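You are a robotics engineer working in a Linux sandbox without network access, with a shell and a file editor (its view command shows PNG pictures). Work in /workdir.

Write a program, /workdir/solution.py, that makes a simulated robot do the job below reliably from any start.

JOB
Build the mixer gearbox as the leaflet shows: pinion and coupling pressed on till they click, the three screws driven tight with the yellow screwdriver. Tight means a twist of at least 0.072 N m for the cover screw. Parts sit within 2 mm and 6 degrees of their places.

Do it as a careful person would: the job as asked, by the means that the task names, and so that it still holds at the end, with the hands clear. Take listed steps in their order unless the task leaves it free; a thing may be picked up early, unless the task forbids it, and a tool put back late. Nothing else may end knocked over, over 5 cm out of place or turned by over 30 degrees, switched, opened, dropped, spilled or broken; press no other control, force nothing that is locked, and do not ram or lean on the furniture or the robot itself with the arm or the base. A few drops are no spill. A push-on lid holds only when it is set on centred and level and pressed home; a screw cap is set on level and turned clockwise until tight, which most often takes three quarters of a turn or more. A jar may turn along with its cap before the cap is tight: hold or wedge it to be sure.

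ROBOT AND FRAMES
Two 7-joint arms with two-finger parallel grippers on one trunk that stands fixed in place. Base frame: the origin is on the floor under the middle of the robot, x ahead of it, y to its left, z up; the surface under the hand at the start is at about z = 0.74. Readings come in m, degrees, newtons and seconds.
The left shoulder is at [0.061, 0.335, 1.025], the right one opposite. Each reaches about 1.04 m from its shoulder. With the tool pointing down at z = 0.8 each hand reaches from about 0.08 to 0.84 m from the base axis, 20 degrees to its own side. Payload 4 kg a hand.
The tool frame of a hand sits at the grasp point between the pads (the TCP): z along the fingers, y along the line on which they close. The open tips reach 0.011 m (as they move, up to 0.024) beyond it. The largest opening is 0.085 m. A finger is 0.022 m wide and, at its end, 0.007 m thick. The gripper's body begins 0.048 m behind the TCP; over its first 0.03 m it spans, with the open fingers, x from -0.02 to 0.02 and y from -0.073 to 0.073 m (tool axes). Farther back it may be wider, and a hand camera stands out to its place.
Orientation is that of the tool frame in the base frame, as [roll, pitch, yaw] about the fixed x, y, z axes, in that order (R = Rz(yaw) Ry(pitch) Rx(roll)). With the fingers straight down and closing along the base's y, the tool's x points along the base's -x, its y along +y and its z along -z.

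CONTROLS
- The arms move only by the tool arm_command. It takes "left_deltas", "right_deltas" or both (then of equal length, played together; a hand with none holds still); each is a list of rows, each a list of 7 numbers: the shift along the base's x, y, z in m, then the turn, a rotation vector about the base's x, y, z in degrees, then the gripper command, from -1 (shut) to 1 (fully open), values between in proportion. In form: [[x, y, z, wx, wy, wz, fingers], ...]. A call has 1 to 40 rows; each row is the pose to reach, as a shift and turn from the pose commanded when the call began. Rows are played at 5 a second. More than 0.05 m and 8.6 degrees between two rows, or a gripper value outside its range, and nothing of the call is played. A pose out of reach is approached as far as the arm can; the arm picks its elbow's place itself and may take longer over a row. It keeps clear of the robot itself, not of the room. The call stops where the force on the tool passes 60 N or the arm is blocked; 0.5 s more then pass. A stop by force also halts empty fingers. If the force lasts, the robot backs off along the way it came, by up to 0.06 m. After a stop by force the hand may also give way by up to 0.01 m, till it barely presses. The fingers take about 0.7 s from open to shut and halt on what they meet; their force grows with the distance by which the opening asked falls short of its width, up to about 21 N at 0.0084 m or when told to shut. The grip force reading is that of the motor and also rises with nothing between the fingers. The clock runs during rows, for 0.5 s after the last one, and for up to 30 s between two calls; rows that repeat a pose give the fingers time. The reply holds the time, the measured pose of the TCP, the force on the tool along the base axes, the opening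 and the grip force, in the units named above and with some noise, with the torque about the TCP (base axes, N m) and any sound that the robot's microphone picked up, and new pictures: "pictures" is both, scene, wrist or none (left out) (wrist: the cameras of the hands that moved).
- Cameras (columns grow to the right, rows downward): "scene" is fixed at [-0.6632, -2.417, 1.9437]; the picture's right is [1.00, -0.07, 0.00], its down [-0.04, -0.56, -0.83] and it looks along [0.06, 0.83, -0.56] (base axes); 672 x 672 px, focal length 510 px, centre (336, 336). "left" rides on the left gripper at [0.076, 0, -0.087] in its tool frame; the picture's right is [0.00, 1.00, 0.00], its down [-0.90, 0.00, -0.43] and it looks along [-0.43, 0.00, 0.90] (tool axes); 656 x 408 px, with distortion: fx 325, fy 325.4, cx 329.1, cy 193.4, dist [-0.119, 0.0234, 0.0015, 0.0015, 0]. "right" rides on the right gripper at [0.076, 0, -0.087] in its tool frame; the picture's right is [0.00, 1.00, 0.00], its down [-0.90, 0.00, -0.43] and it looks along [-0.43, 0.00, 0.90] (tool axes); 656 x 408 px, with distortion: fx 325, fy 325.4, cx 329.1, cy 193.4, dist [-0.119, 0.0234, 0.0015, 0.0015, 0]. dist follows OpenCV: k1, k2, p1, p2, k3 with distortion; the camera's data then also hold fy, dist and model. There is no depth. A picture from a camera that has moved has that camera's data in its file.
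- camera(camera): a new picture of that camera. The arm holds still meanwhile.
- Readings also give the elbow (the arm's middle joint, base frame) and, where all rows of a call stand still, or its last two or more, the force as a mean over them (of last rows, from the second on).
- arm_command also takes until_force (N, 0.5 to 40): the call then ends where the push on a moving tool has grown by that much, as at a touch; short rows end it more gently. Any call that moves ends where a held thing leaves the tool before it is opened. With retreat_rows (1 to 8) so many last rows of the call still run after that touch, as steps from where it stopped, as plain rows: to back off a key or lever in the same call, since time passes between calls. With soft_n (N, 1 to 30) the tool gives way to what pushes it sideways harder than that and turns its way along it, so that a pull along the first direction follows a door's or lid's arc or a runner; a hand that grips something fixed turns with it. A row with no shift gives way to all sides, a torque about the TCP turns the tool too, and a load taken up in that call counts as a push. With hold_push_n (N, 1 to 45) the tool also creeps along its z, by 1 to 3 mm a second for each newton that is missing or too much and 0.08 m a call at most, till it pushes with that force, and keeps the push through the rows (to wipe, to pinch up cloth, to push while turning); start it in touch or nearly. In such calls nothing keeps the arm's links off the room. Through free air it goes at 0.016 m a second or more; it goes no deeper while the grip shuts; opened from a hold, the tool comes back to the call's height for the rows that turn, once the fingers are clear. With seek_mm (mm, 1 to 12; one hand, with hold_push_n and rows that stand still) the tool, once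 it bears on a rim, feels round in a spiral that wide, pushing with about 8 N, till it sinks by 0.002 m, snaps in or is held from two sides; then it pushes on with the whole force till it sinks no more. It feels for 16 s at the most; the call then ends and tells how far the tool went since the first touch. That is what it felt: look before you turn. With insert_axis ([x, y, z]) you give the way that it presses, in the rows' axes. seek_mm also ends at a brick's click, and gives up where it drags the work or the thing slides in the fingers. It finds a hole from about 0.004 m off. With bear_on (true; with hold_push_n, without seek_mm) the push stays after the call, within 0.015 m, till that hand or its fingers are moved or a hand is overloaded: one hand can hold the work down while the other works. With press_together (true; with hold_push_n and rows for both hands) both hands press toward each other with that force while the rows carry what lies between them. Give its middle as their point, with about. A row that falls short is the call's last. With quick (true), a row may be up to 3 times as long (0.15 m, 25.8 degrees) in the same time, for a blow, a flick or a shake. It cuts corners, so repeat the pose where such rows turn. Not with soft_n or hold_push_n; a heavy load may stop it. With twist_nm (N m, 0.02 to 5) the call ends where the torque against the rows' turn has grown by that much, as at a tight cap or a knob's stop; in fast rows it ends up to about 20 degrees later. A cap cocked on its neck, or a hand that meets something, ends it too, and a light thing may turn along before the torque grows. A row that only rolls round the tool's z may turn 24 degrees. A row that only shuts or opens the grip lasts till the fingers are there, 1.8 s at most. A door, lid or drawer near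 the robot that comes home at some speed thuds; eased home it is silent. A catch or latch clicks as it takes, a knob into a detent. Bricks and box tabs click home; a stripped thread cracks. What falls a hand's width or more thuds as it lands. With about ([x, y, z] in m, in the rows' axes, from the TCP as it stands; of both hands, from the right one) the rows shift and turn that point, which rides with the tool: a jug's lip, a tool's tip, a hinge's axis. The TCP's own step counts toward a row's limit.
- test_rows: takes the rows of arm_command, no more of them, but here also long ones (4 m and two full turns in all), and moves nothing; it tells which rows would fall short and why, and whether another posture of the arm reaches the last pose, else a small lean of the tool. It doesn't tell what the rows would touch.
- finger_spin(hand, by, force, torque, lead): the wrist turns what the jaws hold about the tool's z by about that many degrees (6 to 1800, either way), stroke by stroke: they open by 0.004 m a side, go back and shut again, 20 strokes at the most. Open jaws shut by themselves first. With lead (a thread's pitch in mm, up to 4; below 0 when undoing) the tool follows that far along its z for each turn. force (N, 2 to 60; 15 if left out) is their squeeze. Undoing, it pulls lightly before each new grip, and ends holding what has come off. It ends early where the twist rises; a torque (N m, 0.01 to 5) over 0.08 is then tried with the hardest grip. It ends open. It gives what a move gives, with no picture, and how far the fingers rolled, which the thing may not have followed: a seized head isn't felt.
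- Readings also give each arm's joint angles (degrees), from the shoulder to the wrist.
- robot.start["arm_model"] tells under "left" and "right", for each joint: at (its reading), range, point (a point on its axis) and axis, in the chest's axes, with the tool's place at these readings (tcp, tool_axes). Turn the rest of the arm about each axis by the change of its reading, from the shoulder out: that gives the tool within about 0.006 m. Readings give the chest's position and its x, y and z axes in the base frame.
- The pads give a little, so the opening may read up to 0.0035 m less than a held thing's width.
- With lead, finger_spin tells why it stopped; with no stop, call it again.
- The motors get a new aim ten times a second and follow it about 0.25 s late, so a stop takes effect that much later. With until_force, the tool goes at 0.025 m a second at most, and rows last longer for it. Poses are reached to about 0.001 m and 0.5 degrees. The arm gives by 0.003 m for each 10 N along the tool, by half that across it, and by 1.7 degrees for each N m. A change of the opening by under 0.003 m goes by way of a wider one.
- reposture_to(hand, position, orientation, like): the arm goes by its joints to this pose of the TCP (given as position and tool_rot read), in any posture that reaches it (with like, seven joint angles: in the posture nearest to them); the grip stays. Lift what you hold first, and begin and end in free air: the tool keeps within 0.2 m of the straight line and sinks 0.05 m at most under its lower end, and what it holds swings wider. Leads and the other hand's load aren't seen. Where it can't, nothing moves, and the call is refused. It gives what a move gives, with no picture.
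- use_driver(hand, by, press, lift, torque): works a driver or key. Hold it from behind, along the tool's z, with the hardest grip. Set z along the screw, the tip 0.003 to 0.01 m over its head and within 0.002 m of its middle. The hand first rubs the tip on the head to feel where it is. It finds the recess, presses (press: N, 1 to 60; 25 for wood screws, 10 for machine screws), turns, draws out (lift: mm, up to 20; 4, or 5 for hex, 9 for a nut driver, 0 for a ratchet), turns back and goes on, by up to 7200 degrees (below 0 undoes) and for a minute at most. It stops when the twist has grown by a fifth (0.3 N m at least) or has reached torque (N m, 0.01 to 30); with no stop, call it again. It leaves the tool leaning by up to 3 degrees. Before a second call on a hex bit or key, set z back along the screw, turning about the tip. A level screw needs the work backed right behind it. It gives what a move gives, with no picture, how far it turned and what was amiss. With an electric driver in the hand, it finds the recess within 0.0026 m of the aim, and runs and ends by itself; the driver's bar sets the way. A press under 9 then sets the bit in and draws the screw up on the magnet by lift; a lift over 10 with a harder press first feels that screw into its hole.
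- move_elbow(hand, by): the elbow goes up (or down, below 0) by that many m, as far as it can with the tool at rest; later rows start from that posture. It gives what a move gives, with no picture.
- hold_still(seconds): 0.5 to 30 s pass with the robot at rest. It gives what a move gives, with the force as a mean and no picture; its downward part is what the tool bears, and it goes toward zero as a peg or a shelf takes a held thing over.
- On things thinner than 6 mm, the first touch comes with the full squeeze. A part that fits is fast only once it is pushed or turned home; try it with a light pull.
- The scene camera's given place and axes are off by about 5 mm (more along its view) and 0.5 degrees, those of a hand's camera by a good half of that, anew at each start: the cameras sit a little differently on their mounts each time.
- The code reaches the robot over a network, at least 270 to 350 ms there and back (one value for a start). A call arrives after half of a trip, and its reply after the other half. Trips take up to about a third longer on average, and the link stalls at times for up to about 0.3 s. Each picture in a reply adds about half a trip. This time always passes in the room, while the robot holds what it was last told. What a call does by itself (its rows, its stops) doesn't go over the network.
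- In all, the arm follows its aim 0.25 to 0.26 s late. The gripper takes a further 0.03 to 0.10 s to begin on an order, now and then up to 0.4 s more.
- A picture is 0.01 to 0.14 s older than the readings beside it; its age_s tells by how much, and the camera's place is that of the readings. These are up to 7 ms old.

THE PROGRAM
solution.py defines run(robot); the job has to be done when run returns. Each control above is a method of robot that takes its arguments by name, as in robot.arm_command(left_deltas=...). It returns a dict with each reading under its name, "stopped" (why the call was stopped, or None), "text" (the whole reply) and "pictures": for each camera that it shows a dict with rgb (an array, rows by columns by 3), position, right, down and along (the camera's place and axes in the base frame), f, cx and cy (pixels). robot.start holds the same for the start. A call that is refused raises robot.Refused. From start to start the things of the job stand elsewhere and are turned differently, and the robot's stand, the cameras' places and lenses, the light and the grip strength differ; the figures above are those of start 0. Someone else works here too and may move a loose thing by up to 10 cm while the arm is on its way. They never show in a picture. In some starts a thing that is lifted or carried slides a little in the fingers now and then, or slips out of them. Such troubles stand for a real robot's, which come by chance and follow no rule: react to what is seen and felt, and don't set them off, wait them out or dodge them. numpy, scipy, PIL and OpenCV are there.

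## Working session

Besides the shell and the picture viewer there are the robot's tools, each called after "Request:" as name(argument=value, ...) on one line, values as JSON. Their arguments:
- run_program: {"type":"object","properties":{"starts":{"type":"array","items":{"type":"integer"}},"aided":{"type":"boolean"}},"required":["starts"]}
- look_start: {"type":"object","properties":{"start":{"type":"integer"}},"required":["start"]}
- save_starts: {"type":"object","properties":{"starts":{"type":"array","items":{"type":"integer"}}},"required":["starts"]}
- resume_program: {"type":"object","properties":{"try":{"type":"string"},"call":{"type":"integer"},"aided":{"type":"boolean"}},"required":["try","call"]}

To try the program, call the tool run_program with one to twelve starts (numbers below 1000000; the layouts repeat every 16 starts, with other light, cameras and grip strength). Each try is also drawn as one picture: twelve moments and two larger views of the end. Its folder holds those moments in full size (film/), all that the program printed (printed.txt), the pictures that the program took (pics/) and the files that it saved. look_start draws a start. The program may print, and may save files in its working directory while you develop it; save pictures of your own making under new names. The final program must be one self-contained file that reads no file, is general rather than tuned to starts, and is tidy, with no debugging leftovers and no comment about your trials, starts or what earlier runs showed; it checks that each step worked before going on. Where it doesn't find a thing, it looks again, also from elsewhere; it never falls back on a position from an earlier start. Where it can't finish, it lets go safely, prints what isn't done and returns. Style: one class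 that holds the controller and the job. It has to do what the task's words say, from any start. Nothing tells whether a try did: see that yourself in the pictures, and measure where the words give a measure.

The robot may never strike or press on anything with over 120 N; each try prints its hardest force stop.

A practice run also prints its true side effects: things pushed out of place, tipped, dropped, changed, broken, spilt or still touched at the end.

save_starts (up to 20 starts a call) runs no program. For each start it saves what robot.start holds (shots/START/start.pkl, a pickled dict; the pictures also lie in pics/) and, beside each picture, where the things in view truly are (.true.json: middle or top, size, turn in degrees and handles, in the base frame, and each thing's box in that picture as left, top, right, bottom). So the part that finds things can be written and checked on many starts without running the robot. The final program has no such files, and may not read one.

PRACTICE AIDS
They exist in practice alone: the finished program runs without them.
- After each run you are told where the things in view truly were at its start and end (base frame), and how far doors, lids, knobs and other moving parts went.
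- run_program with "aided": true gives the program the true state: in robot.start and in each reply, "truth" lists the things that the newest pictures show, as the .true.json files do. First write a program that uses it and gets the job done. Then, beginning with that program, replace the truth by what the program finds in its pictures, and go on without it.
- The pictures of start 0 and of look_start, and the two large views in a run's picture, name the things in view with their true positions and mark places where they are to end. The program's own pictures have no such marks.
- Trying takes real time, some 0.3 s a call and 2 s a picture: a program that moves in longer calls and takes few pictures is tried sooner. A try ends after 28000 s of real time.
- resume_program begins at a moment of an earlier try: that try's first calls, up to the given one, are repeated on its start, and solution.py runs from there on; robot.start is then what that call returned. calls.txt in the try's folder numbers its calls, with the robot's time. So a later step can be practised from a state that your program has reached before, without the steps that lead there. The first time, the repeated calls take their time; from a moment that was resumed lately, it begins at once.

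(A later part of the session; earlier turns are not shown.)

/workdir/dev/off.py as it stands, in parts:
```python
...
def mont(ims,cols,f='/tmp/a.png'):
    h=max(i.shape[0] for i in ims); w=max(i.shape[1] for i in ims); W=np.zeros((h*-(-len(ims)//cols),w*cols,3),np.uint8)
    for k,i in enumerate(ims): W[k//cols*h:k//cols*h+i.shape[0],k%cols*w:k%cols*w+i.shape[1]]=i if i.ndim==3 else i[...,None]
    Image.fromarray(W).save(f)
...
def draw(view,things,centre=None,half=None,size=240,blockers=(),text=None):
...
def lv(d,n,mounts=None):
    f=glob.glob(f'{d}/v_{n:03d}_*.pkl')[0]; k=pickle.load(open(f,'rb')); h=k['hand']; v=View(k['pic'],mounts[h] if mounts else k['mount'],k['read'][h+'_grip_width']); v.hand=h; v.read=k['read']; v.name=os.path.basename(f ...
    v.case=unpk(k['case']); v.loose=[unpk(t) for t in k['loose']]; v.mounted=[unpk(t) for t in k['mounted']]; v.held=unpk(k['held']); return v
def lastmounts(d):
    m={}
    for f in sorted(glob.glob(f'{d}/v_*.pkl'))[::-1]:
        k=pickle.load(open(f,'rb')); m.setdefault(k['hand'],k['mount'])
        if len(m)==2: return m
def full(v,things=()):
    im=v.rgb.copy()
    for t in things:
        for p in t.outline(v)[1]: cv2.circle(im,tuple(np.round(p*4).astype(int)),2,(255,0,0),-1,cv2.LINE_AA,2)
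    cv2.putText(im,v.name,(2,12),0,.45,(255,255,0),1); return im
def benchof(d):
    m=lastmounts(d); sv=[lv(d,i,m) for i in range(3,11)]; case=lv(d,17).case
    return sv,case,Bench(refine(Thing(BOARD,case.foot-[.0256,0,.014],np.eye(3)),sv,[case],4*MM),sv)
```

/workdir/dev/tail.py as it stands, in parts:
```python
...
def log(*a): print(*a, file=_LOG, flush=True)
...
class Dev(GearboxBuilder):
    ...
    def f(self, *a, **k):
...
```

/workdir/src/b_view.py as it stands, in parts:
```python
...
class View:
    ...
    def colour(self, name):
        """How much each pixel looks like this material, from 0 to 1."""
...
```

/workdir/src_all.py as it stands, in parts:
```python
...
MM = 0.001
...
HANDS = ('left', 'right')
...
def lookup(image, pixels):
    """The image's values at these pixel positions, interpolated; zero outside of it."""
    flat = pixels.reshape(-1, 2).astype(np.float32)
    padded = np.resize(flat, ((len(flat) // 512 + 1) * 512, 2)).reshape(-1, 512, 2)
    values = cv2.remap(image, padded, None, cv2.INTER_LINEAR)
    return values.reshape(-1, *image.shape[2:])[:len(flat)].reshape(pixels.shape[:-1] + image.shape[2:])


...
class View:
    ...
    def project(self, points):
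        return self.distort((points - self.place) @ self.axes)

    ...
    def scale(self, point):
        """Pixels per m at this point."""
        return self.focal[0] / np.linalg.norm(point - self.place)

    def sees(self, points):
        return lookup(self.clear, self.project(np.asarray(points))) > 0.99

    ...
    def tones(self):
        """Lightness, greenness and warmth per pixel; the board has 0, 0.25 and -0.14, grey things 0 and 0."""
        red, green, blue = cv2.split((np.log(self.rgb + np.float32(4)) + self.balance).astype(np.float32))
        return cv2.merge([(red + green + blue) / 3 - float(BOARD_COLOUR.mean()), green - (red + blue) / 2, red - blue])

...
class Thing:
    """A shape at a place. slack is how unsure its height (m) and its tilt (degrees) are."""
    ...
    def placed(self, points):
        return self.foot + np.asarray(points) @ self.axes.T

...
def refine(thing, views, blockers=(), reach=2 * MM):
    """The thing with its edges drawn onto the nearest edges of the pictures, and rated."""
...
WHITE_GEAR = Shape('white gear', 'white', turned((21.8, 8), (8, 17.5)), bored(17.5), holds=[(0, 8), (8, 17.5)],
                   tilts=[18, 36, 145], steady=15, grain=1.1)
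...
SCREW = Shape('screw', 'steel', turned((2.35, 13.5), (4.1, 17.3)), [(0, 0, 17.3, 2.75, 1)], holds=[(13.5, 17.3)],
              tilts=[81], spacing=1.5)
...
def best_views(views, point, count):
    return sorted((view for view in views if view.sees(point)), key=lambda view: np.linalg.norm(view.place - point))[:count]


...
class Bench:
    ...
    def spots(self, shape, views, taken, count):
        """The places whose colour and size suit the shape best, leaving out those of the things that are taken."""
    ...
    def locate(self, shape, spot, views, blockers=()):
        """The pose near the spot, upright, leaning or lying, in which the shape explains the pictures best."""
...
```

```bash
cd /workdir; cat > /tmp/L <<'EOF'
#!/bin/sh
# L run start [from-pattern]
grep -v -E "hold_push_n': 6, 'twist|move_elbow" /workdir/runs/$1_start$2/log.txt | sed -E 's/; the commanded.*\[/ [/; s/stopped in row ([0-9]+) \((left|right) hand\):/row\1/; s/the (left|right) tool went since the first touch/went/; s/ T \[[^]]*\]//; s/it sank and bears again, or is held from two sides/sank/; s/arm_command//; s/hold_push_n/push/; s/ +/ /g' | cut -c1-${W:-210}
EOF
chmod +x /tmp/L; echo == 22; /tmp/L 025 22; echo == 28; /tmp/L 025 28 | head -42
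```

```text
== 22
case [689.4 -99.7 754.2] err [-0.6 0.3 0.2] tilt 0/0 24
stock cover(62,-279)t9_30 river(-130,-266)t86_13 gear(46,142)17 gear(99,-19)17 aring(-170,102)22 inion(-103,46)9 bush(-201,194)t92_7 bush(125,122)9 pling(-184,-205)12 screw(-194,-44)4
 seen v17 pinion m0.43 e5.4 err [-1.2 0.4 0.2] tilt 0/0
 grasp r281/0 w 12.2/11.9 open 26 held [-0. -0. 34.7] plan [ 0. -0. 34.3] q [ 22 45 -11 63 8 72 97]
 #38 t124 r {'push': 25, 'seek_mm': 3} [690. -47.4 844.8] F [1.5, -0.4, 1.3] w12.2 q [24 64 2 36 -2 80 38] row5 sank [0.0001, 0.0, -0.0009]', 'heard: snap']
 insert r215/0 foot-goal [ 0.6 0.5 -0.1] F [1.5, -0.4, 1.3]
 inspect v18 m0.49 err [-0.5 0.3 0.2] tilt 0/0 | case err [-0.6 0.3 0.2] tilt 0/0
MOUNTED pinion t133 rt469 #44
stock cover(62,-279)t9_30 river(-130,-266)t86_13 gear(46,142)17 gear(99,-19)17 aring(-170,102)22 bush(-201,194)t92_7 bush(125,122)9 pling(-184,-205)12 screw(-194,-44)4
stock cover(62,-279)t9_33 river(-130,-267)t86_12 gear(46,141)17 gear(99,-19)12 aring(-170,102)23 bush(-200,193)t88_7 bush(125,122)6 pling(-184,-205)12 screw(28,-205)t107_3 screw(-231,445)t77_2
stock cover(62,-279)t9_31 river(-130,-266)t86_13 gear(46,142)15 gear(99,-19)16 aring(-170,102)18 bush(-201,194)t87_7 bush(125,122)10 pling(-184,-205)11 screw(-196,376)t89_3
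stock cover(62,-279)t9_31 river(-130,-266)t86_11 gear(46,141)17 gear(100,-19)12 aring(-170,101)22 bush(-200,193)t91_8 bush(125,122)9 pling(-184,-205)13
stock cover(62,-279)t9_30 river(-130,-265)t86_12 gear(46,141)16 gear(99,-19)17 aring(-171,102)18 bush(-201,194)t88_9 bush(124,122)9 pling(-184,-205)13
 !! fetch #64 v58: the white gear was not found
END t354 rt917
== 28
case [639.8 -49.3 754.6] err [-0.2 0.7 0.6] tilt 0/0 24
stock cover(68,-300)t5_31 river(-130,-266)t86_14 gear(-102,323)16 gear(25,338)12 gear(16,146)18 aring(-87,198)21 inion(-202,74)t87_5 bush(-72,242)9 bush(-16,-146)11 pling(-159,12)14 screw(79,-47)6 screw(-203,-6
 studied v19 pinion at [-202. 74.3] was e4.8 t87: m0.54 e10.7 err [0.6 0.5 1.3] tilt 96/95 
 seen v20 pinion m0.47 e5.6 err [-0.3 0.8 1.3] tilt 96/95
 grasp l42/-10 w 12.2/11.9 open 26 held [-20.4 0. 23.1] plan [-20.5 0. 23.3] q [ 5 44 -66 99 54 67 90]
 #46 t157 l {'until_force': 1.5} [ 488.7 -102.7 785.9] F [0.3, 0.1, 0.7] w12.2 q [ 78 77 18 54 -137 -81 51] row8 the force on the tool changed by as much as was asked []
 set down l265/65 [ 489.1 -102.5 785.8]
 #53 t176 reposture_to l {} [ 520.2 270.4 1029.6] F [-0.5, 0.0, -0.5] w85.4 q [-12 25 -29 81 12 77 -18] []
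stock cover(68,-300)t5_31 river(-130,-266)t86_14 gear(-102,323)16 gear(25,338)12 gear(16,146)18 aring(-87,198)21 bush(-72,242)9 bush(-16,-146)11 pling(-159,12)14 screw(79,-47)6 screw(-203,-6)6 screw(114,45)5 in
 seen v29 pinion m0.49 e6.4 err [-0.2 0.1 0.6] tilt 0/0
 grasp l224/0 w 12.9/11.9 open 26 held [ 0.2 0. 34.6] plan [ 0. 0. 34.3] q [ 31 51 -33 57 26 78 -59]
 #76 t235 l {'push': 25, 'seek_mm': 3} [639.8 2. 845. ] F [-0.2, 0.1, 0.3] w12.4 q [ 23 61 -19 45 17 76 -97] row5 sank [0.0, -0.0003, -0.0011]', 'heard: snap']
 insert l269/0 foot-goal [-0. -0.6 -0.2] F [-0.2, 0.1, 0.3]
 inspect v30 m0.51 err [-0.1 0.7 0.6] tilt 0/0 | case err [-0.2 0.7 0.6] tilt 0/0
MOUNTED pinion t246 rt545 #82
 seen v31 white gear m0.54 e10.3 err [0.5 0.3 0.3] tilt 0/0
 grasp l154/0 w 43.0/43.5 open 58 held [-0.5 -0. 24.4] plan [ 0. -0. 24.1] q [-12 52 -39 59 31 77 9]
 #95 t285 l {'push': 8, 'seek_mm': 3} [640.7 -28.7 834.8] F [-0.3, -0.5, 0.3] w43.0 q [ 22 68 -39 38 36 82 16] row5 sank [0.0004, -0.0004, 0.0]']
 insert l151/0 foot-goal [ 0.5 -0.9 -0.2] F [-0.3, -0.5, 0.3]
 inspect v32 m0.29 err [-0.2 0.7 0.3] tilt 0/0 | case err [-0.2 0.7 0.6] tilt 0/0
MOUNTED white gear t294 rt603 #101
 seen v33 blue gear m0.56 e11.4 err [0.2 0.4 0.8] tilt 0/0
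 seen v34 blue gear m0.49 e9.5 err [-0.4 0.2 0.8] tilt 0/0
 grasp l127/10 w 47.6/47.6 open 62 held [-2.4 -0. 27.2] plan [-2.2 -0. 27.2] q [-33 38 -54 97 29 54 31]
 #116 t331 l {'push': 8, 'seek_mm': 3} [640.7 -57.6 836.9] F [-0.9, 0.2, 1.3] w45.7 q [ 15 69 -50 43 38 74 44] row5 sank [0.0004, 0.0002, -0.0121]']
 insert l124/9 foot-goal [ 0.4 -1.1 -0.9] F [-0.9, 0.2, 1.3]
 inspect v35 m0.53 err [-1.2 0.7 0.8] tilt 0/0 | case err [-0.2 0.7 0.6] tilt 0/0
MOUNTED blue gear t340 rt656 #122
 seen v36 black gear m0.62 e12.7 err [0.3 0.6 0.3] tilt 0/0
 grasp l151/20 w 51.2/53.6 open 68 held [-4. -0. 34.7] plan [-3.4 -0. 34. ] q [ -9 48 -48 77 31 51 11]
 #140 t378 l {'push': 8, 'seek_mm': 3} [640.2 -88.2 849.6] F [0.8, -1.0, 0.0] w51.2 q [ 12 69 -56 47 36 67 45] row5 sank [0.0006, -0.0001, -0.0163]']
 #146 t403 l {'push': 8, 'seek_mm': 4} [641.1 -86.2 855.6] F [-2.3, 0.1, 1.2] w51.2 q [ 14 68 -52 44 35 70 46] ['went: [0.0009, 0.0008, -0.0068]']
 #154 t416 l {'push': 8, 'seek_mm': 5} [639.3 -87.9 858.5] F [-0.5, 0.3, -0.2] w51.2 q [ 14 67 -51 47 34 68 43] row5 sank [-0.0002, 0.0001, -0.0042]']
 !! insert #156 v36: the black gear does not go onto its seat
 #160 t428 l {'until_force': 1.5} [651.6 104.3 790.5] F [-0.4, 0.4, -0.1] w51.2 q [ -5 56 -38 84 35 33 9] row8 the force on the tool changed by as much as was asked []
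 set down l151/20 [650.9 104.1 787.7]
stock cover(68,-300)t5_31 river(-130,-266)t86_14 aring(-87,198)21 bush(-72,242)9 bush(-16,-146)11 pling(-159,12)14 screw(79,-47)6 screw(-203,-6)6 screw(114,45)5 gear(17,147)17
 seen v45 black gear m0.50 e9.9 err [-0.8 0.5 0.3] tilt 0/0
 grasp r203/15 w 52.9/53.6 open 68 held [-13.8 -0. 35.9] plan [-13.1 -0. 34.6] q [ 29 57 -14 39 6 70 23]
 #184 t502 r {'push': 8, 'seek_mm': 3} [639.1 -88.1 856.1] F [-1.3, -2.9, 6.8] w52.9 q [ 4 52 -26 67 7 58 66] ['went: [-0.0019, 0.0036, -0.0003]']
 #190 t528 r {'push': 8, 'seek_mm': 4} [639.1 -90.5 856.1] F [-0.3, 1.9, 7.5] w52.9 q [ 3 53 -27 66 7 60 69] ['went: [-0.0008, 0.0009, -0.0001]']
 #196 t554 r {'push': 8, 'seek_mm': 5} [638.8 -96.8 855.9] F [3.6, 0.8, 8.2] w52.9 q [ 2 52 -26 68 8 57 68] ['went: [-0.0009, -0.0059, -0.0001]']
```

```bash
cd /workdir; cat > /tmp/v7.py <<'EOF'
exec(open('/workdir/dev/off.py').read())
d='/workdir/runs/025_start28'
vs=[lv(d,n) for n in (32,35,36,41,42,45)]
ims=[draw(v,[v.case]+v.mounted,centre=v.case.foot+[0,0,.07],half=.1,size=400,text=v.name) if v.sees(v.case.foot) else full(v)[:400,:400] for v in vs]
mont(ims,3)
EOF
python /tmp/v7.py; grep -n '#13[5-9]\|#14[0-9]\|#15[0-6]' runs/025_start28/log.txt | cut -c1-330; sed -n 128,160p runs/025_start28/calls.txt | tr '\n' ';'; ls runs/025_start28/film
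```

```text
31:     #140 t378 arm_command l {'hold_push_n': 8, 'seek_mm': 3} [640.2 -88.2 849.6] F [0.8, -1.0, 0.0] T [-0.17, -0.02, -0.02] w51.2 q [ 12  69 -56  47  36  67  45] stopped in row 5 (left hand): it sank and bears again, or is held from two sides; the commanded pose ['the left tool went since the first touch: [0.0006, -0.0001, -
32:     #146 t403 arm_command l {'hold_push_n': 8, 'seek_mm': 4} [641.1 -86.2 855.6] F [-2.3, 0.1, 1.2] T [-0.24, 0.05, -0.04] w51.2 q [ 14  68 -52  44  35  70  46]  ['the left tool went since the first touch: [0.0009, 0.0008, -0.0068]']
33:     #154 t416 arm_command l {'hold_push_n': 8, 'seek_mm': 5} [639.3 -87.9 858.5] F [-0.5, 0.3, -0.2] T [0.0, 0.01, 0.04] w51.2 q [ 14  67 -51  47  34  68  43] stopped in row 5 (left hand): it sank and bears again, or is held from two sides; the commanded pose ['the left tool went since the first touch: [-0.0002, 0.0001, -0.0
34:  !! insert #156 v36: the black gear does not go onto its seat
128 356.5 s arm_command;129 358.3 s arm_command;130 360.5 s arm_command;131 363.3 s arm_command;132 364.7 s arm_command;133 366.1 s arm_command;134 367.5 s arm_command;135 368.9 s arm_command;136 370.3 s arm_command;137 371.7 s arm_command;138 373.1 s arm_command;139 374.6 s arm_command;140 377.5 s arm_command;141 379.3 s arm_command;142 381.1 s arm_command;143 382.6 s arm_command;144 384.0 s arm_command;145 385.5 s arm_command;146 403.1 s arm_command;147 405.1 s arm_command;148 406.6 s arm_command;149 408.1 s arm_command;150 409.5 s arm_command;151 411.0 s arm_command;152 412.4 s arm_command;153 413.7 s arm_command;154 416.1 s arm_command;155 417.9 s arm_command;156 419.5 s arm_command;157 421.3 s arm_command;158 423.9 s arm_command;159 425.7 s arm_command;160 428.0 s arm_command;00_0s.png
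01_26s.png
02_64s.png
03_118s.png
04_162s.png
05_212s.png
06_301s.png
07_378s.png
08_483s.png
09_597s.png
10_834s.png
11_930s.png
```

View /tmp/a.png

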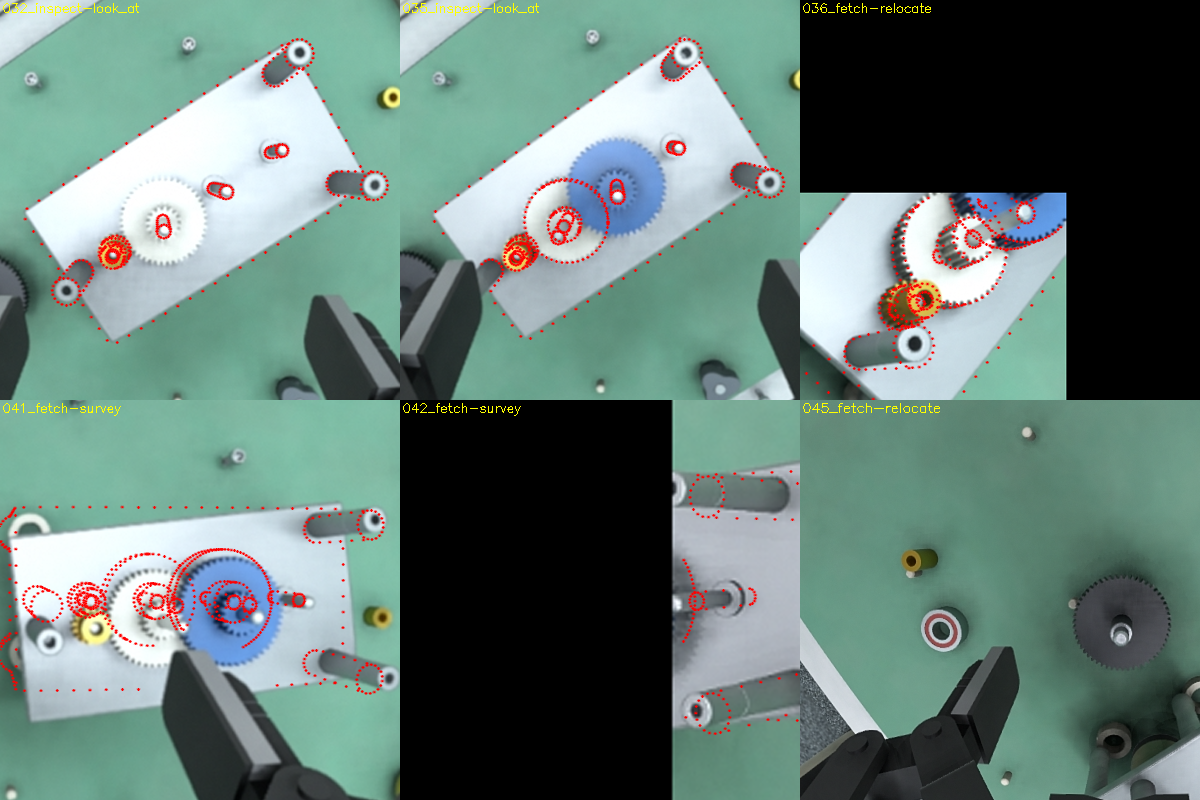

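```bash
cd /workdir; cat src/b_view.py | sed -n 1,125p; cat > /tmp/v8.py <<'EOF'
exec(open('/workdir/dev/off.py').read())
d='/workdir/runs/025_start22'
sv,case,B=benchof(d)
w=Thing(WHITE_GEAR,np.array([.561,.143,.754]),np.eye(3))
print([ (s*1000).round() for s in B.spots(WHITE_GEAR,sv,[case],8)])
bv=best_views(sv,w.middle,3); f=B.locate(WHITE_GEAR,w.middle,bv,[case]); print(f.foot,f.tilt,f.match,f.evidence)
ims=[full(v) for v in bv[:2]]+[(np.dstack([v.colour('white')]*3)*255).astype(np.uint8) for v in bv[:2]]
mont(ims,2)
EOF
python /tmp/v8.py
```

```text
# ---------------------------------------------------------------- pictures

BOARD_COLOUR = np.log([95.0, 130.0, 109.0])


def lookup(image, pixels):
    """The image's values at these pixel positions, interpolated; zero outside of it."""
    flat = pixels.reshape(-1, 2).astype(np.float32)
    padded = np.resize(flat, ((len(flat) // 512 + 1) * 512, 2)).reshape(-1, 512, 2)
    values = cv2.remap(image, padded, None, cv2.INTER_LINEAR)
    return values.reshape(-1, *image.shape[2:])[:len(flat)].reshape(pixels.shape[:-1] + image.shape[2:])


def level_grid(centre, yaw, half_sizes, step):
    a, b = (np.arange(-round(half / step), round(half / step) + 1) * step for half in half_sizes)
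    return centre + a[:, None, None] * level(yaw) + b[None, :, None] * level(yaw + 90)


class View:
    """A picture with its camera. mount is the camera's shift and turn on its mount, shared by its views."""

    def __init__(self, picture, mount, opening=None):
        self.mount = mount
        self.given_place = np.array(picture['position'], float)
        self.given_axes = Rotation.from_matrix(
            np.column_stack([picture['right'], picture['down'], picture['along']])).as_matrix()
        self.focal = np.array([picture['f'], picture.get('fy', picture['f'])])
        self.centre = np.array([picture['cx'], picture['cy']])
        self.distortion = np.array(picture.get('dist', [0.0] * 5), float)
        self.rgb = np.ascontiguousarray(picture['rgb'])
        self.clear = np.ones(self.rgb.shape[:2], np.float32)
        self.seams, self.tensors = np.zeros((*self.clear.shape, 2), np.float32), {}
        if opening is not None:
            self.mask_fingers(opening)
        logs = np.log(self.rgb[::4, ::4][self.clear[::4, ::4] > 0] + 4.0)
        board = logs[(logs[:, 1] - (logs[:, 0] + logs[:, 2]) / 2 > 0.22) & (logs[:, 1] > 3.9)]
        self.balance = BOARD_COLOUR - np.median(board, axis=0) if len(board) > 300 else np.zeros(3)

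    @property
    def place(self):
        return self.given_place + self.given_axes @ self.mount[:3]

    @property
    def axes(self):
        return self.given_axes @ cv2.Rodrigues(self.mount[3:].copy())[0]

    def distort(self, local):
        depth = np.maximum(local[..., 2], 1e-3)
        x, y = local[..., 0] / depth, local[..., 1] / depth
        k1, k2, p1, p2, k3 = self.distortion
        r2 = np.minimum(x * x + y * y, 4.0)
        gain = 1 + r2 * (k1 + r2 * (k2 + r2 * k3))
        return np.stack([x * gain + 2 * p1 * x * y + p2 * (r2 + 2 * x * x),
                         y * gain + 2 * p2 * x * y + p1 * (r2 + 2 * y * y)], -1) * self.focal + self.centre

    def project(self, points):
        return self.distort((points - self.place) @ self.axes)

    def ray(self, pixel):
        matrix = np.array([[self.focal[0], 0, self.centre[0]], [0, self.focal[1], self.centre[1]], [0, 0, 1]])
        x, y = cv2.undistortPoints(np.array([[pixel]], float), matrix, self.distortion).ravel()
        return unit(self.axes @ [x, y, 1])

    def scale(self, point):
        """Pixels per m at this point."""
        return self.focal[0] / np.linalg.norm(point - self.place)

    def sees(self, points):
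        return lookup(self.clear, self.project(np.asarray(points))) > 0.99

    def mask_fingers(self, opening):
        down = np.cross(CAMERA_ALONG, [0, -1, 0])
        camera = np.column_stack([[0, 1, 0], -down, CAMERA_ALONG])
        for box in finger_boxes(opening):
            pixels = self.distort((box - CAMERA_PLACE - camera @ self.mount[:3]) @ camera)
            cv2.fillConvexPoly(self.clear, cv2.convexHull(pixels.astype(np.int32)), 0)
        self.clear[-25:] = 0
        self.clear = cv2.erode(self.clear, np.ones((9, 9)), borderValue=0)

    def overlook(self, lines):
        """Has the edges along these lines in the room count for nothing."""
        for start, end in lines:
            points = np.linspace(start, end, 80)
            pixels, seen = self.project(points), self.sees(points)
            for i in np.flatnonzero(seen[:-1] | seen[1:]):
                normal = unit(pixels[i + 1] - pixels[i])[::-1] * [1, -1]
                cv2.line(self.seams, *np.round(pixels[i:i + 2]).astype(int).tolist(), normal.tolist(),
                         round(2 * MM * self.scale(points[i])) + 3)

    def counts(self, pixels, normals):
        return abs(dot(lookup(self.seams, pixels), normals)) < 0.9

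    @cached_property
    def tones(self):
        """Lightness, greenness and warmth per pixel; the board has 0, 0.25 and -0.14, grey things 0 and 0."""
        red, green, blue = cv2.split((np.log(self.rgb + np.float32(4)) + self.balance).astype(np.float32))
        return cv2.merge([(red + green + blue) / 3 - float(BOARD_COLOUR.mean()), green - (red + blue) / 2, red - blue])

    def colour(self, name):
        """How much each pixel looks like this material, from 0 to 1."""
        light, green, warm = cv2.split(cv2.GaussianBlur(self.tones, (0, 0), 0.8))
        ramps = {'blue': [(warm, -0.3, -0.5)],
                 'brass': [(warm, 0.25, 0.5), (green, 0.0, 0.12)],
                 'red': [(green, -0.05, -0.11), (warm, 0.1, 0.2)],
                 'white': [(warm + green, 0.04, 0.075), (warm, 0.24, 0.18), (green, 0.13, 0.07), (light, -0.1, 0.15)],
                 'black': [(green, 0.11, 0.06), (abs(warm), 0.2, 0.13), (light, 0.05, -0.1)],
                 'slate': [(green, 0.11, 0.06), (abs(warm + 0.08), 0.07, 0.03), (light, 0.3, 0.15)],
                 'pale': [(abs(green - 0.1), 0.06, 0.03), (abs(warm), 0.15, 0.1), (light, -0.15, 0.05)],
                 'steel': [(warm + green, 0.1, -0.02), (abs(warm), 0.3, 0.2)]}[name]
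        return np.prod([ramp(*terms) for terms in ramps], axis=0).astype(np.float32)

    def tensor(self, blur):
        """The products xx, xy and yy of the colour gradient, scaled so that a step of 1 gives 1."""
        blur = 0.7 * 1.4 ** max(0, round(np.log(blur / 0.7) / np.log(1.4)))
        if blur not in self.tensors:
            smooth = cv2.GaussianBlur(self.tones * np.float32([1, 1.5, 0.7]), (0, 0), blur)
            gx, gy = (cv2.Scharr(smooth, -1, *d, scale=2.5 * np.hypot(blur, 1.0) / 32) for d in ((1, 0), (0, 1)))
            self.tensors[blur] = cv2.merge([(gx * gx).sum(2), (gx * gy).sum(2), (gy * gy).sum(2)])
        return self.tensors[blur]


def find_board(views, height, size):
    """Centre and bearing of the green board's short side."""
    step = 0.004
    grid = level_grid(np.array([0.6, 0.0, height]), 0, (0.5, 0.75), step)
[array([740., 321., 753.]), array([620., 329., 753.]), array([ 638., -521.,  753.]), array([478., -24., 753.]), array([562., 144., 767.]), array([ 478., -234.,  753.]), array([479., 147., 753.]), array([ 503., -507.,  753.])]
[0.5608 0.1434 0.7542] 4.641891232874655e-05 0.6078639560953614 17.38003960148179
```

View /tmp/a.png

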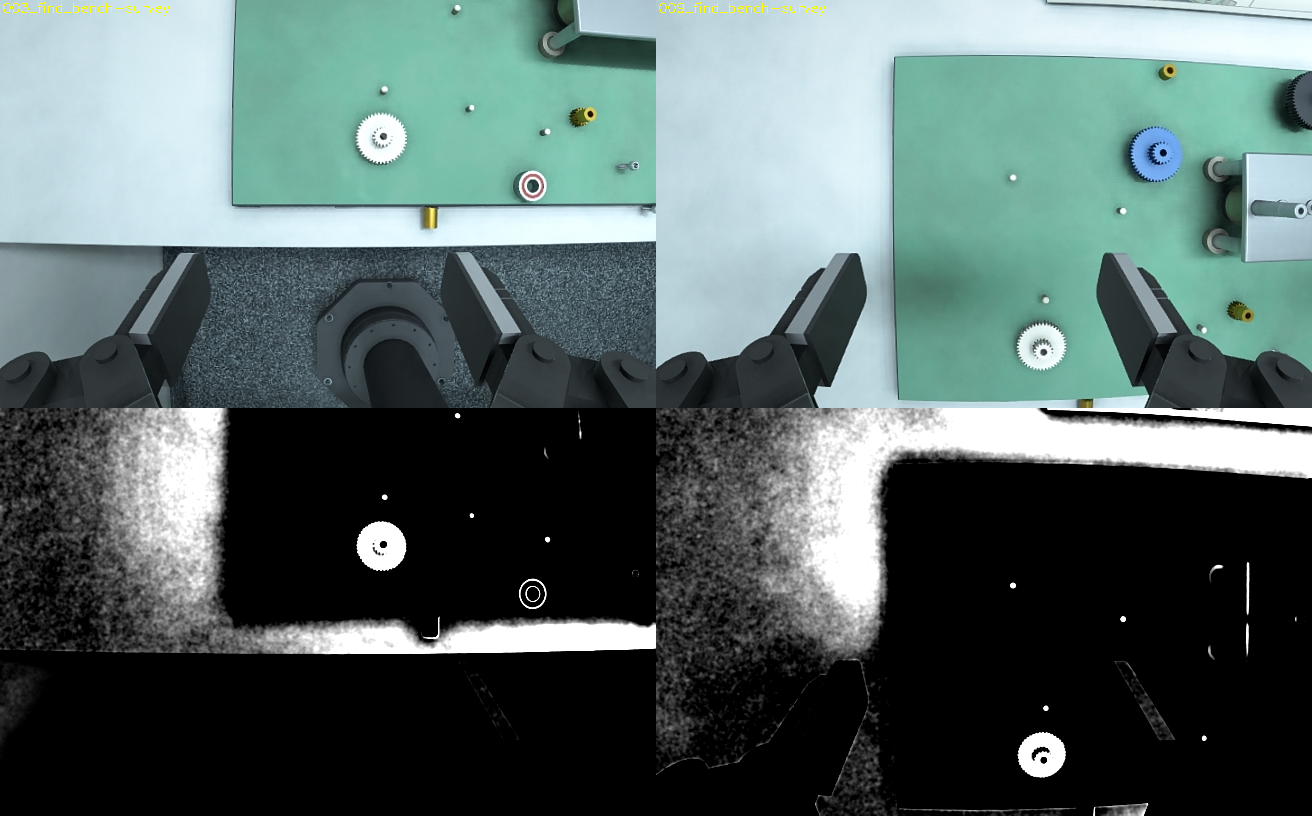

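```bash
cd /workdir; echo == 20; W=260 /tmp/L 025 20 | sed -n '/MOUNTED cover/,$p'; echo == 31;  W=260 /tmp/L 025 31 | sed -n '/MOUNTED cover/,$p'; echo == 21; W=260 /tmp/L 025 21 | tail -16
```

```text
== 20
MOUNTED cover t555 rt932 #219
 seen v42 screw m0.57 e5.4 err [ 0.6 -0.4 0.2] tilt 0/0
 grasp r187/0 w 9.0/8.2 open 22 held [-0.2 0. 37.1] plan [ 0. 0. 35.7] q [27 30 7 90 -4 60 10]
 #236 t591 r {'push': 3, 'seek_mm': 3} [589.6 74.9 879.6] F [-1.3, -0.3, 1.5] w9.0 q [39 58 5 44 -5 78 -6] row5 sank [-0.0007, 0.0, 0.0001]']
 insert r172/0 foot-goal [-0.7 -0.4 -0. ] F [-1.3, -0.3, 1.5]
 inspect v43 m0.58 err [0.5 0.3 0.2] tilt 0/0 | case err [0.5 0.3 0.5] tilt 0/0
MOUNTED screw t600 rt978 #242
 studied v47 screw at [ 124.3 -152.1] was e5.7 t0: m0.15 e0.9 err [50.5 39.3 0.1] tilt 88/80 REJECTED
 !! relocate #254 v47: the screw is not where it was seen
stock river(-130,-266)t86_13 pling(-224,50)t88_9 screw(-199,-82)t81_5 screw(82,-182)t83_5
 studied v58 screw at [-199.6 -82.1] was e5.4 t81: m0.58 e9.4 err [ 0.9 -0.1 1.6] tilt 77/80 
 seen v59 screw m0.48 e4.5 err [-0.5 0.3 1.6] tilt 77/80
 grasp r321/-5 w 7.9/8.1 open 22 held [-21.9 -0. 27.4] plan [-22.1 -0. 27. ] q [ 32 20 -10 111 10 46 132]
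 #288 t721 r {'push': 3, 'seek_mm': 3} [632.8 -93.3 869.1] F [-1.1, -0.7, -0.7] w0.0 q [ -9 77 -17 45 -47 94 123] row5 the held thing left the tool [0.0008, -0.0019, -0.0047]']
 width 0.0/8.1
 !! insert #288 v59: the screw is not in the fingers as it should be
stock river(-130,-266)t86_13 pling(-224,50)t88_9 screw(82,-182)t83_5
 #297 t772 reposture_to r {} [ 520.1 -270.1 1030.3] F [0.2, -0.3, 0.2] w85.5 q [-12 25 -30 81 12 77 -18] []
 studied v70 screw at [ 82.7 -182.1] was e4.5 t83: m0.53 e8.9 err [0.6 0.2 1.2] tilt 85/80 
 seen v71 screw m0.42 e3.8 err [0.5 0.2 1.2] tilt 85/80
 grasp r199/0 w 8.9/8.2 open 22 held [ 5.3 0. 23.5] plan [ 4.6 0. 23.4] q [ 1 56 -36 50 30 82 5]
 #317 t816 r {'until_force': 1.5} [447.1 -91.4 781.2] F [0.4, 0.0, 0.5] w8.9 q [ 10 46 -34 103 36 43 -24] row9 the force on the tool changed by as much as was asked []
 set down r187/0 [447.7 -90.7 780.8]
stock river(-130,-266)t86_13 pling(-224,50)t88_9 screw(-146,-93)t80_5
 studied v82 screw at [-146.4 -93.9] was e5.2 t80: m0.54 e9.2 err [0.4 0. 1.4] tilt 78/80 
 seen v83 screw m0.45 e4.2 err [-0.5 -1.6 1.4] tilt 78/80
 grasp l88/-5 w 8.6/8.2 open 22 held [-22.1 -0. 26.8] plan [-22.2 -0. 26.7] q [ 24 60 -71 70 59 88 55]
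 #351 t919 l {} [608.3 -76. 873.3] F [-3.4, -0.2, 1.8] w0.0 q [ 78 83 54 46 18 75 -105] row3 the held thing left the tool ['heard: thud']
 !! insert #351 v83: the move was stopped: row3 the held thing left the tool; the commanded pose is now the measured one
 #352 t920 l {} [608.7 -76. 876.9] F [-1.2, -0.4, 4.4] w0.0 q [ 78 82 54 46 18 75 -105] row1 the held thing left the tool []
 !! recover #352 v83: the move was stopped: row1 the held thing left the tool; the commanded pose is now the measured one
stock river(-130,-266)t86_13 pling(-224,50)t88_9 screw(62,-32)t80_5
 studied v94 screw at [ 62.1 -32.2] was e4.9 t80: m0.49 e7.0 err [0.3 1.1 1.7] tilt 77/80 
 made room for screw
 !! fetch #368 v94: there is no way to grip the screw
END t985 rt1405
== 31
MOUNTED cover t675 rt1170 #240
 seen v51 screw m0.45 e3.9 err [ 0.5 -1.4 -0.7] tilt 0/0
 grasp r182/15 w 9.1/8.2 open 22 held [-11.3 0. 34.4] plan [-11.5 0. 36.2] q [ 2 59 22 37 -22 71 11]
 #254 t718 r {'push': 3, 'seek_mm': 3} [692. -25.3 877.2] F [-1.0, 0.2, 1.5] w8.7 q [ 40 54 27 57 -18 60 -18] row5 sank [-0.0002, 0.0006, -0.0093]']
 insert r153/14 foot-goal [-0.3 0.4 -0.6] F [-1.0, 0.2, 1.5]
 inspect v52 m0.58 err [-0. -0.8 -0.7] tilt 0/0 | case err [ 0.1 0.2 -0.3] tilt 0/0
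MOUNTED screw t727 rt1240 #260
 studied v55 screw at [ 73.1 -318.4] was e2.7 t81: m0.04 e-1.1 err [ 83.9 -427.3 -5.8] tilt 82/0 REJECTED
stock river(-129,-266)t86_16 pling(101,68)13
stock river(-129,-266)t86_10 pling(101,69)12 screw(-14,116)6 screw(22,-204)t106_3
 seen v72 screw m0.56 e4.8 err [-0.3 -0.6 -0.7] tilt 0/0
 grasp l137/30 w 9.1/8.2 open 22 held [-14.6 -0. 33.7] plan [-15.2 -0. 35.6] q [-11 62 -67 69 43 54 25]
 #296 t865 l {'push': 3, 'seek_mm': 3} [ 720.8 -167.7 877.3] F [-0.3, 0.2, 0.4] w8.9 q [ 24 67 -45 43 49 52 -16] row5 sank [0.0002, 0.0003, -0.0094]']
 insert l177/30 foot-goal [-0.1 -0. -0.9] F [-0.3, 0.2, 0.4]
 inspect v73 m0.52 err [ 0.2 -0.3 -0.7] tilt 0/0 | case err [ 0.1 0.2 -0.3] tilt 0/0
MOUNTED screw t875 rt1446 #302
 studied v76 screw at [ 22.8 -204.7] was e2.8 t106: m0.15 e1.0 err [-31.1 -94.3 -5.2] tilt 90/0 REJECTED
stock river(-129,-266)t86_10 pling(101,69)12
stock river(-129,-267)t86_10 pling(101,69)11 screw(31,-204)t106_3
 studied v95 screw at [ 31.6 -204.8] was e3.0 t106: m0.16 e1.3 err [-24.8 -94.1 -5.4] tilt 88/0 REJECTED
stock river(-129,-266)t86_14 pling(101,68)13
stock river(-129,-267)t86_10 pling(101,68)8 screw(61,-282)t82_3 screw(36,-204)t106_2
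 studied v114 screw at [ 61.7 -282.2] was e2.6 t82: m0.33 e4.7 ? REJECTED
 studied v117 screw at [ 36.9 -204.3] was e2.4 t106: m0.17 e1.4 err [-22.2 -94.6 -5.5] tilt 88/0 REJECTED
stock river(-130,-266)t86_13 pling(100,69)9 screw(27,-257)t97_3
 #364 t1146 reposture_to r {} [ 519.7 -269.8 1029.7] F [-0.6, 0.2, -0.5] w85.2 q [-12 25 -30 81 13 77 -19] []
 studied v128 screw at [ 27.8 -257.3] was e2.7 t97: m0.13 e0.6 ? REJECTED
 !! fetch #373 v128: the screw was not found
END t1174 rt1746
== 21
stock pling(-213,-146)t86_10 river(-58,-48)t86_11
 made room for screwdriver
 !! fetch #331 v59: there is no way to grip the screwdriver
stock pling(-213,-146)t86_10 river(-58,-48)t86_12
 made room for screwdriver
 !! fetch #337 v67: there is no way to grip the screwdriver
stock pling(-213,-146)t86_10 river(-58,-48)t86_11
 made room for screwdriver
 !! fetch #343 v75: there is no way to grip the screwdriver
stock pling(-213,-146)t86_10 river(-59,-48)t86_11
 made room for screwdriver
 !! fetch #349 v83: there is no way to grip the screwdriver
stock pling(-213,-146)t86_10 river(-58,-48)t86_11
 made room for screwdriver
 !! fetch #355 v91: there is no way to grip the screwdriver
END t966 rt1371
```

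```bash
cd /workdir; W=260 /tmp/L 025 21 | sed -n '/MOUNTED cover/,$p' | grep -B6 -A3 -m1 '!!'; W=300 /tmp/L 025 31 | sed -n '1,/MOUNTED cover/p' | grep -E 'stock|!!|width|thud'; cat > /tmp/v9.py <<'EOF'
exec(open('/workdir/dev/off.py').read())
d='/workdir/runs/025_start31'
m=lastmounts(d)
ims=[]
for p in ([.675,.016,.763],[.749,-.213,.763],[.811,-.367,.763]):
  t=Thing(SCREW,np.array(p)-[0,0,.009],np.eye(3))
  for rng in (range(3,11),range(56,64)):
    sv=[lv(d,i,m) for i in rng]
    for v in best_views(sv,t.middle,3):
        im=draw(v,[t],half=.03,size=220,text=v.name[:3]+' %.1f'%refine(t,[v]).evidence); 
        c=v.project(t.middle); h=.03*v.scale(t.middle); k=110/h
        im=cv2.warpAffine(v.rgb,np.array([[k,0,110-k*c[0]],[0,k,110-k*c[1]]]),(220,220),flags=cv2.INTER_CUBIC); cv2.putText(im,v.name[:3]+' %.1f'%refine(t,[v]).evidence,(2,12),0,.45,(255,0,0),1)
        ims.append(im)
    ims+= [np.zeros((220,220,3),np.uint8)]*(-len(ims)%3)
mont(ims,6)
EOF
python /tmp/v9.py
```

```text
 #308 t782 reposture_to r {} [ 459.6 -200.1 967. ] F [0.1, 0.3, -0.9] w67.2 q [ 44 45 0 80 -143 -99 36] []
 seen v51 screwdriver m0.49 e11.2 err [-0. -1.4 -2.9] tilt 86/0
 grasp r71/56(0, True) w 33.0/33.0 open 47 held [ 77. -0. 149.3] plan [ 76.8 -0. 147.9] q [ 43 51 -2 81 -143 -94 31]
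 #319 t805 reposture_to r {} [ 568.6 -15.8 1138. ] F [-1.1, 2.8, -2.1] w0.2 q [ -5 52 -86 48 -141 -92 40] stopped (right hand): the held thing left the tool ['heard: thud', 'stopped (right hand): the held thing left the tool; the commanded pose is now the meas
 #323 t818 r {'push': 3} [590.7 48.1 989.3] F [0.2, 0.0, -0.1] w0.2 q [ -6 61 -80 66 -135 -67 31] []
 width 0.2/33.0
 !! gauge_bit #323 v51: the screwdriver is not in the fingers as it should be
 #327 t833 reposture_to r {} [ 520. -269.9 1030.1] F [0.0, -1.1, -0.4] w84.7 q [-12 25 -29 81 12 77 -18] []
stock pling(-213,-146)t86_10 river(-58,-48)t86_11
 made room for screwdriver
stock cover(35,-230)31 river(-129,-266)t86_16 gear(-174,188)14 gear(-39,209)12 gear(-168,97)19 aring(-86,106)20 inion(-96,-118)9 bush(27,319)5 bush(-89,192)6 pling(101,68)13 screw(121,-267)4
 width 0.0/11.9
 !! grasp #34 v17: the fingers did not close on the pinion
stock cover(35,-230)31 river(-129,-266)t86_16 gear(-174,188)14 gear(-39,209)12 gear(-168,97)19 aring(-86,106)20 bush(27,319)5 bush(-89,192)6 pling(101,68)13 screw(121,-267)4 inion(-57,-161)9
 #144 t424 l {} [690.4 -11.8 910.2] F [-0.6, -3.4, -1.0] w0.2 q [ 13 57 -39 50 34 66 -4] row9 the held thing left the tool ['heard: thud']
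 !! insert #144 v34: the move was stopped: row9 the held thing left the tool; the commanded pose is now the measured one
stock cover(35,-230)31 river(-129,-266)t86_16 aring(-86,106)20 bush(-89,192)6 pling(101,68)13 screw(121,-267)4 bush(14,123)8 screw(73,-318)t81_3
```

View /tmp/a.png

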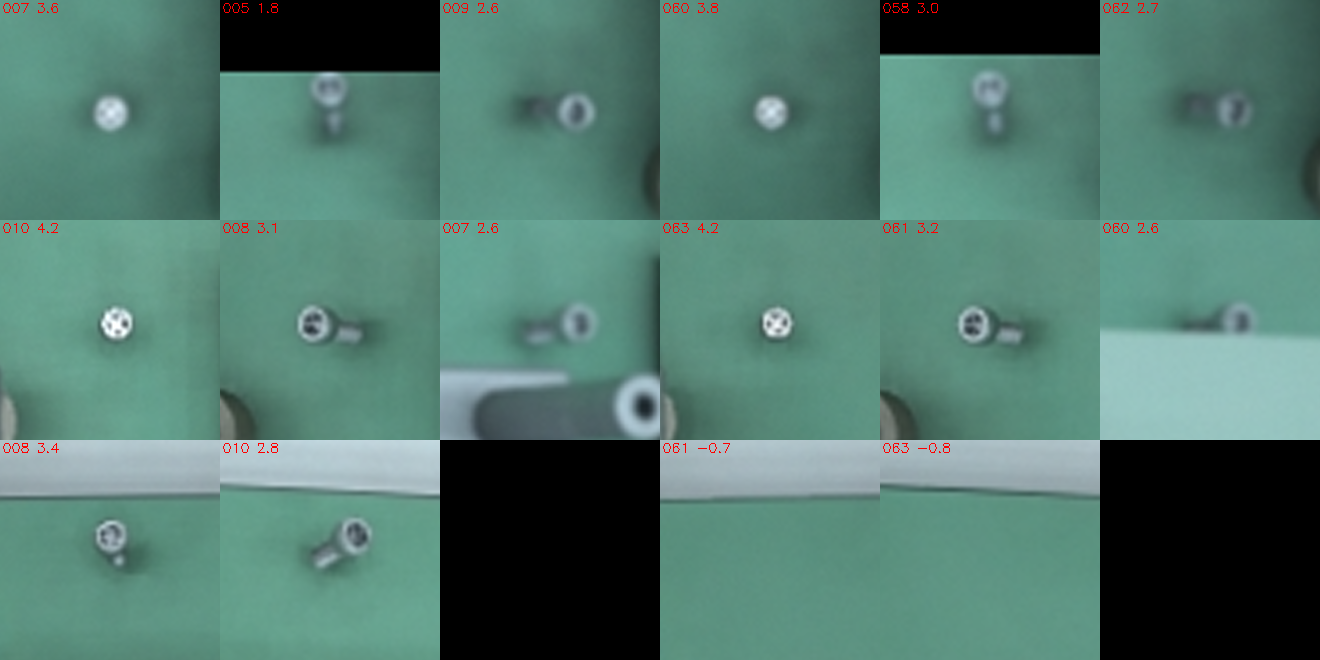

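```bash
cd /workdir; cat > /tmp/v10.py <<'EOF'
exec(open('/workdir/dev/off.py').read())
import re
for d in sorted(glob.glob('/workdir/runs/02[45]_start*')):
    m=lastmounts(d); sv=[lv(d,i,m) for i in range(3,17)]; k=lv(d,17); case=k.case
    wg=[t for t in k.loose if t.shape is WHITE_GEAR]
    out=d[-11:]
    for h in HANDS:
        vs=[v for v in sv if v.hand==h]
        def med(pts):
            a=np.vstack([lookup(v.tones,v.project(pts))[v.sees(pts)] for v in vs]); return np.median(a,0) if len(a) else np.full(3,np.nan)
        plate=med(case.placed([(x*MM,y*MM,.054) for x in range(-60,50,10) for y in (-35,-25,25,35)]))
        w=med(wg[0].placed([(.016*np.cos(a),.016*np.sin(a),.008) for a in np.arange(0,6.3,.3)])) if wg else np.full(3,np.nan)
        fin=np.median(np.vstack([v.tones[330:380][:,np.r_[40:110,546:616]].reshape(-1,3) for v in vs[:4]]),0)
        f=lambda t:'(%5.2f %5.2f %5.2f)'%tuple(t)
        out+=' | %s pl%s wh%s fi%s'%(h[0],f(plate),f(w),f(fin))
    print(out)
EOF
python /tmp/v10.py; nproc; free -g | head -2
```

```text
/024_start0 | l pl( 0.40 -0.01  0.00) wh( 0.57  0.00  0.09) fi(-1.16  0.01  0.03) | r pl( 0.37 -0.01  0.00) wh( 0.54  0.01  0.09) fi(-1.04  0.02  0.03)
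/024_start1 | l pl( 0.47 -0.02 -0.00) wh( 0.68  0.00  0.09) fi(-1.23  0.01  0.02) | r pl( 0.42 -0.02 -0.00) wh( 0.65  0.00  0.09) fi(-1.10  0.01  0.01)
024_start10 | l pl( 0.44 -0.01 -0.01) wh( 0.55  0.01  0.09) fi(-1.22  0.02  0.02) | r pl( 0.43 -0.01 -0.01) wh( 0.57  0.00  0.09) fi(-1.07  0.02  0.01)
024_start11 | l pl( 0.43  0.01  0.01) wh( 0.46 -0.00  0.09) fi(-1.16  0.03  0.01) | r pl( 0.41  0.01 -0.00) wh( 0.52 -0.02  0.07) fi(-0.98  0.04  0.00)
024_start12 | l pl( 0.44 -0.02 -0.00) wh( 0.60  0.01  0.09) fi(-1.02  0.01  0.01) | r pl( 0.40 -0.01 -0.00) wh( 0.44  0.01  0.09) fi(-1.20  0.01  0.03)
024_start14 | l pl( 0.45 -0.02  0.00) wh( 0.66  0.00  0.10) fi(-1.15  0.01  0.01) | r pl( 0.41 -0.02  0.00) wh( 0.68  0.01  0.10) fi(-1.15  0.01  0.02)
024_start15 | l pl( 0.50 -0.01  0.01) wh( 0.58  0.01  0.11) fi(-1.13  0.01  0.03) | r pl( 0.39 -0.00  0.01) wh( 0.53  0.01  0.11) fi(-1.02  0.01  0.02)
/024_start2 | l pl( 0.51 -0.01 -0.01) wh( 0.50  0.02  0.08) fi(-1.14  0.02  0.04) | r pl( 0.40 -0.01 -0.00) wh( 0.47  0.02  0.08) fi(-1.09  0.02  0.02)
/024_start4 | l pl( 0.42 -0.01  0.01) wh( 0.56  0.00  0.10) fi(-0.83  0.02  0.02) | r pl( 0.38 -0.01  0.01) wh( 0.64  0.00  0.09) fi(-1.07  0.02  0.02)
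/024_start7 | l pl( 0.44 -0.02 -0.01) wh( 0.62  0.01  0.09) fi(-1.15  0.01  0.03) | r pl( 0.43 -0.02 -0.01) wh( 0.59  0.00  0.09) fi(-1.11  0.01  0.03)
/024_start8 | l pl( 0.43 -0.01 -0.00) wh( 0.45  0.02  0.09) fi(-1.27  0.01  0.04) | r pl( 0.39 -0.01  0.01) wh( 0.42  0.01  0.09) fi(-1.36  0.02 -0.01)
/024_start9 | l pl( 0.41 -0.02  0.00) wh( 0.45  0.01  0.09) fi(-1.18  0.01  0.01) | r pl( 0.39 -0.01  0.00) wh( 0.46  0.01  0.09) fi(-1.12  0.02  0.02)
025_start17 | l pl( 0.42 -0.01  0.00) wh( 0.67  0.00  0.10) fi(-1.17  0.01  0.03) | r pl( 0.44 -0.02  0.01) wh( 0.67 -0.00  0.11) fi(-1.16  0.01  0.01)
025_start19 | l pl( 0.48 -0.00  0.01) wh( 0.54  0.01  0.12) fi(-0.91  0.03  0.03) | r pl( 0.40 -0.00  0.02) wh( 0.57  0.01  0.13) fi(-1.16  0.02  0.01)
025_start20 | l pl( 0.42 -0.01  0.01) wh( 0.61  0.00  0.10) fi(-1.02  0.01  0.02) | r pl( 0.39 -0.02  0.01) wh( 0.64  0.00  0.09) fi(-1.21  0.01  0.02)
025_start21 | l pl( 0.42 -0.01 -0.01) wh( 0.55  0.01  0.09) fi(-1.04  0.01  0.05) | r pl( 0.38 -0.02 -0.01) wh( 0.49  0.01  0.09) fi(-1.21  0.01  0.02)
025_start22 | l pl( 0.49  0.01  0.04) wh(  nan   nan   nan) fi(-0.87  0.03  0.00) | r pl( 0.43  0.00  0.03) wh(  nan   nan   nan) fi(-1.16  0.03 -0.01)
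025_start24 | l pl( 0.41 -0.01  0.02) wh( 0.48  0.01  0.11) fi(-1.15  0.01  0.03) | r pl( 0.38 -0.01  0.01) wh( 0.44  0.02  0.11) fi(-1.16  0.01  0.05)
025_start25 | l pl( 0.39 -0.00  0.01) wh( 0.45  0.02  0.10) fi(-1.12  0.02  0.04) | r pl( 0.38  0.00  0.01) wh( 0.41  0.03  0.10) fi(-1.09  0.02  0.02)
025_start26 | l pl( 0.40 -0.01  0.01) wh( 0.55  0.01  0.11) fi(-1.07  0.02  0.03) | r pl( 0.40 -0.01  0.01) wh( 0.54  0.01  0.10) fi(-1.13  0.02  0.02)
025_start27 | l pl( 0.43 -0.01  0.00) wh( 0.53  0.01  0.10) fi(-1.03  0.01  0.03) | r pl( 0.41 -0.01  0.00) wh( 0.60  0.01  0.10) fi(-0.98  0.02  0.01)
025_start28 | l pl( 0.45  0.01  0.01) wh( 0.49  0.01  0.09) fi(-0.93  0.03  0.01) | r pl( 0.41  0.00  0.01) wh( 0.51  0.01  0.09) fi(-1.01  0.02  0.02)
025_start29 | l pl( 0.44 -0.00  0.02) wh( 0.52  0.01  0.10) fi(-1.19  0.02  0.03) | r pl( 0.39  0.00  0.01) wh( 0.48  0.02  0.10) fi(-1.11  0.03  0.01)
025_start31 | l pl( 0.47 -0.01  0.02) wh( 0.60  0.00  0.12) fi(-1.07  0.01  0.01) | r pl( 0.40 -0.01  0.02) wh( 0.53  0.01  0.12) fi(-1.03  0.01  0.02)
2
               total        used        free      shared  buff/cache   available
Mem:               3           0           2           0           1           3
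```

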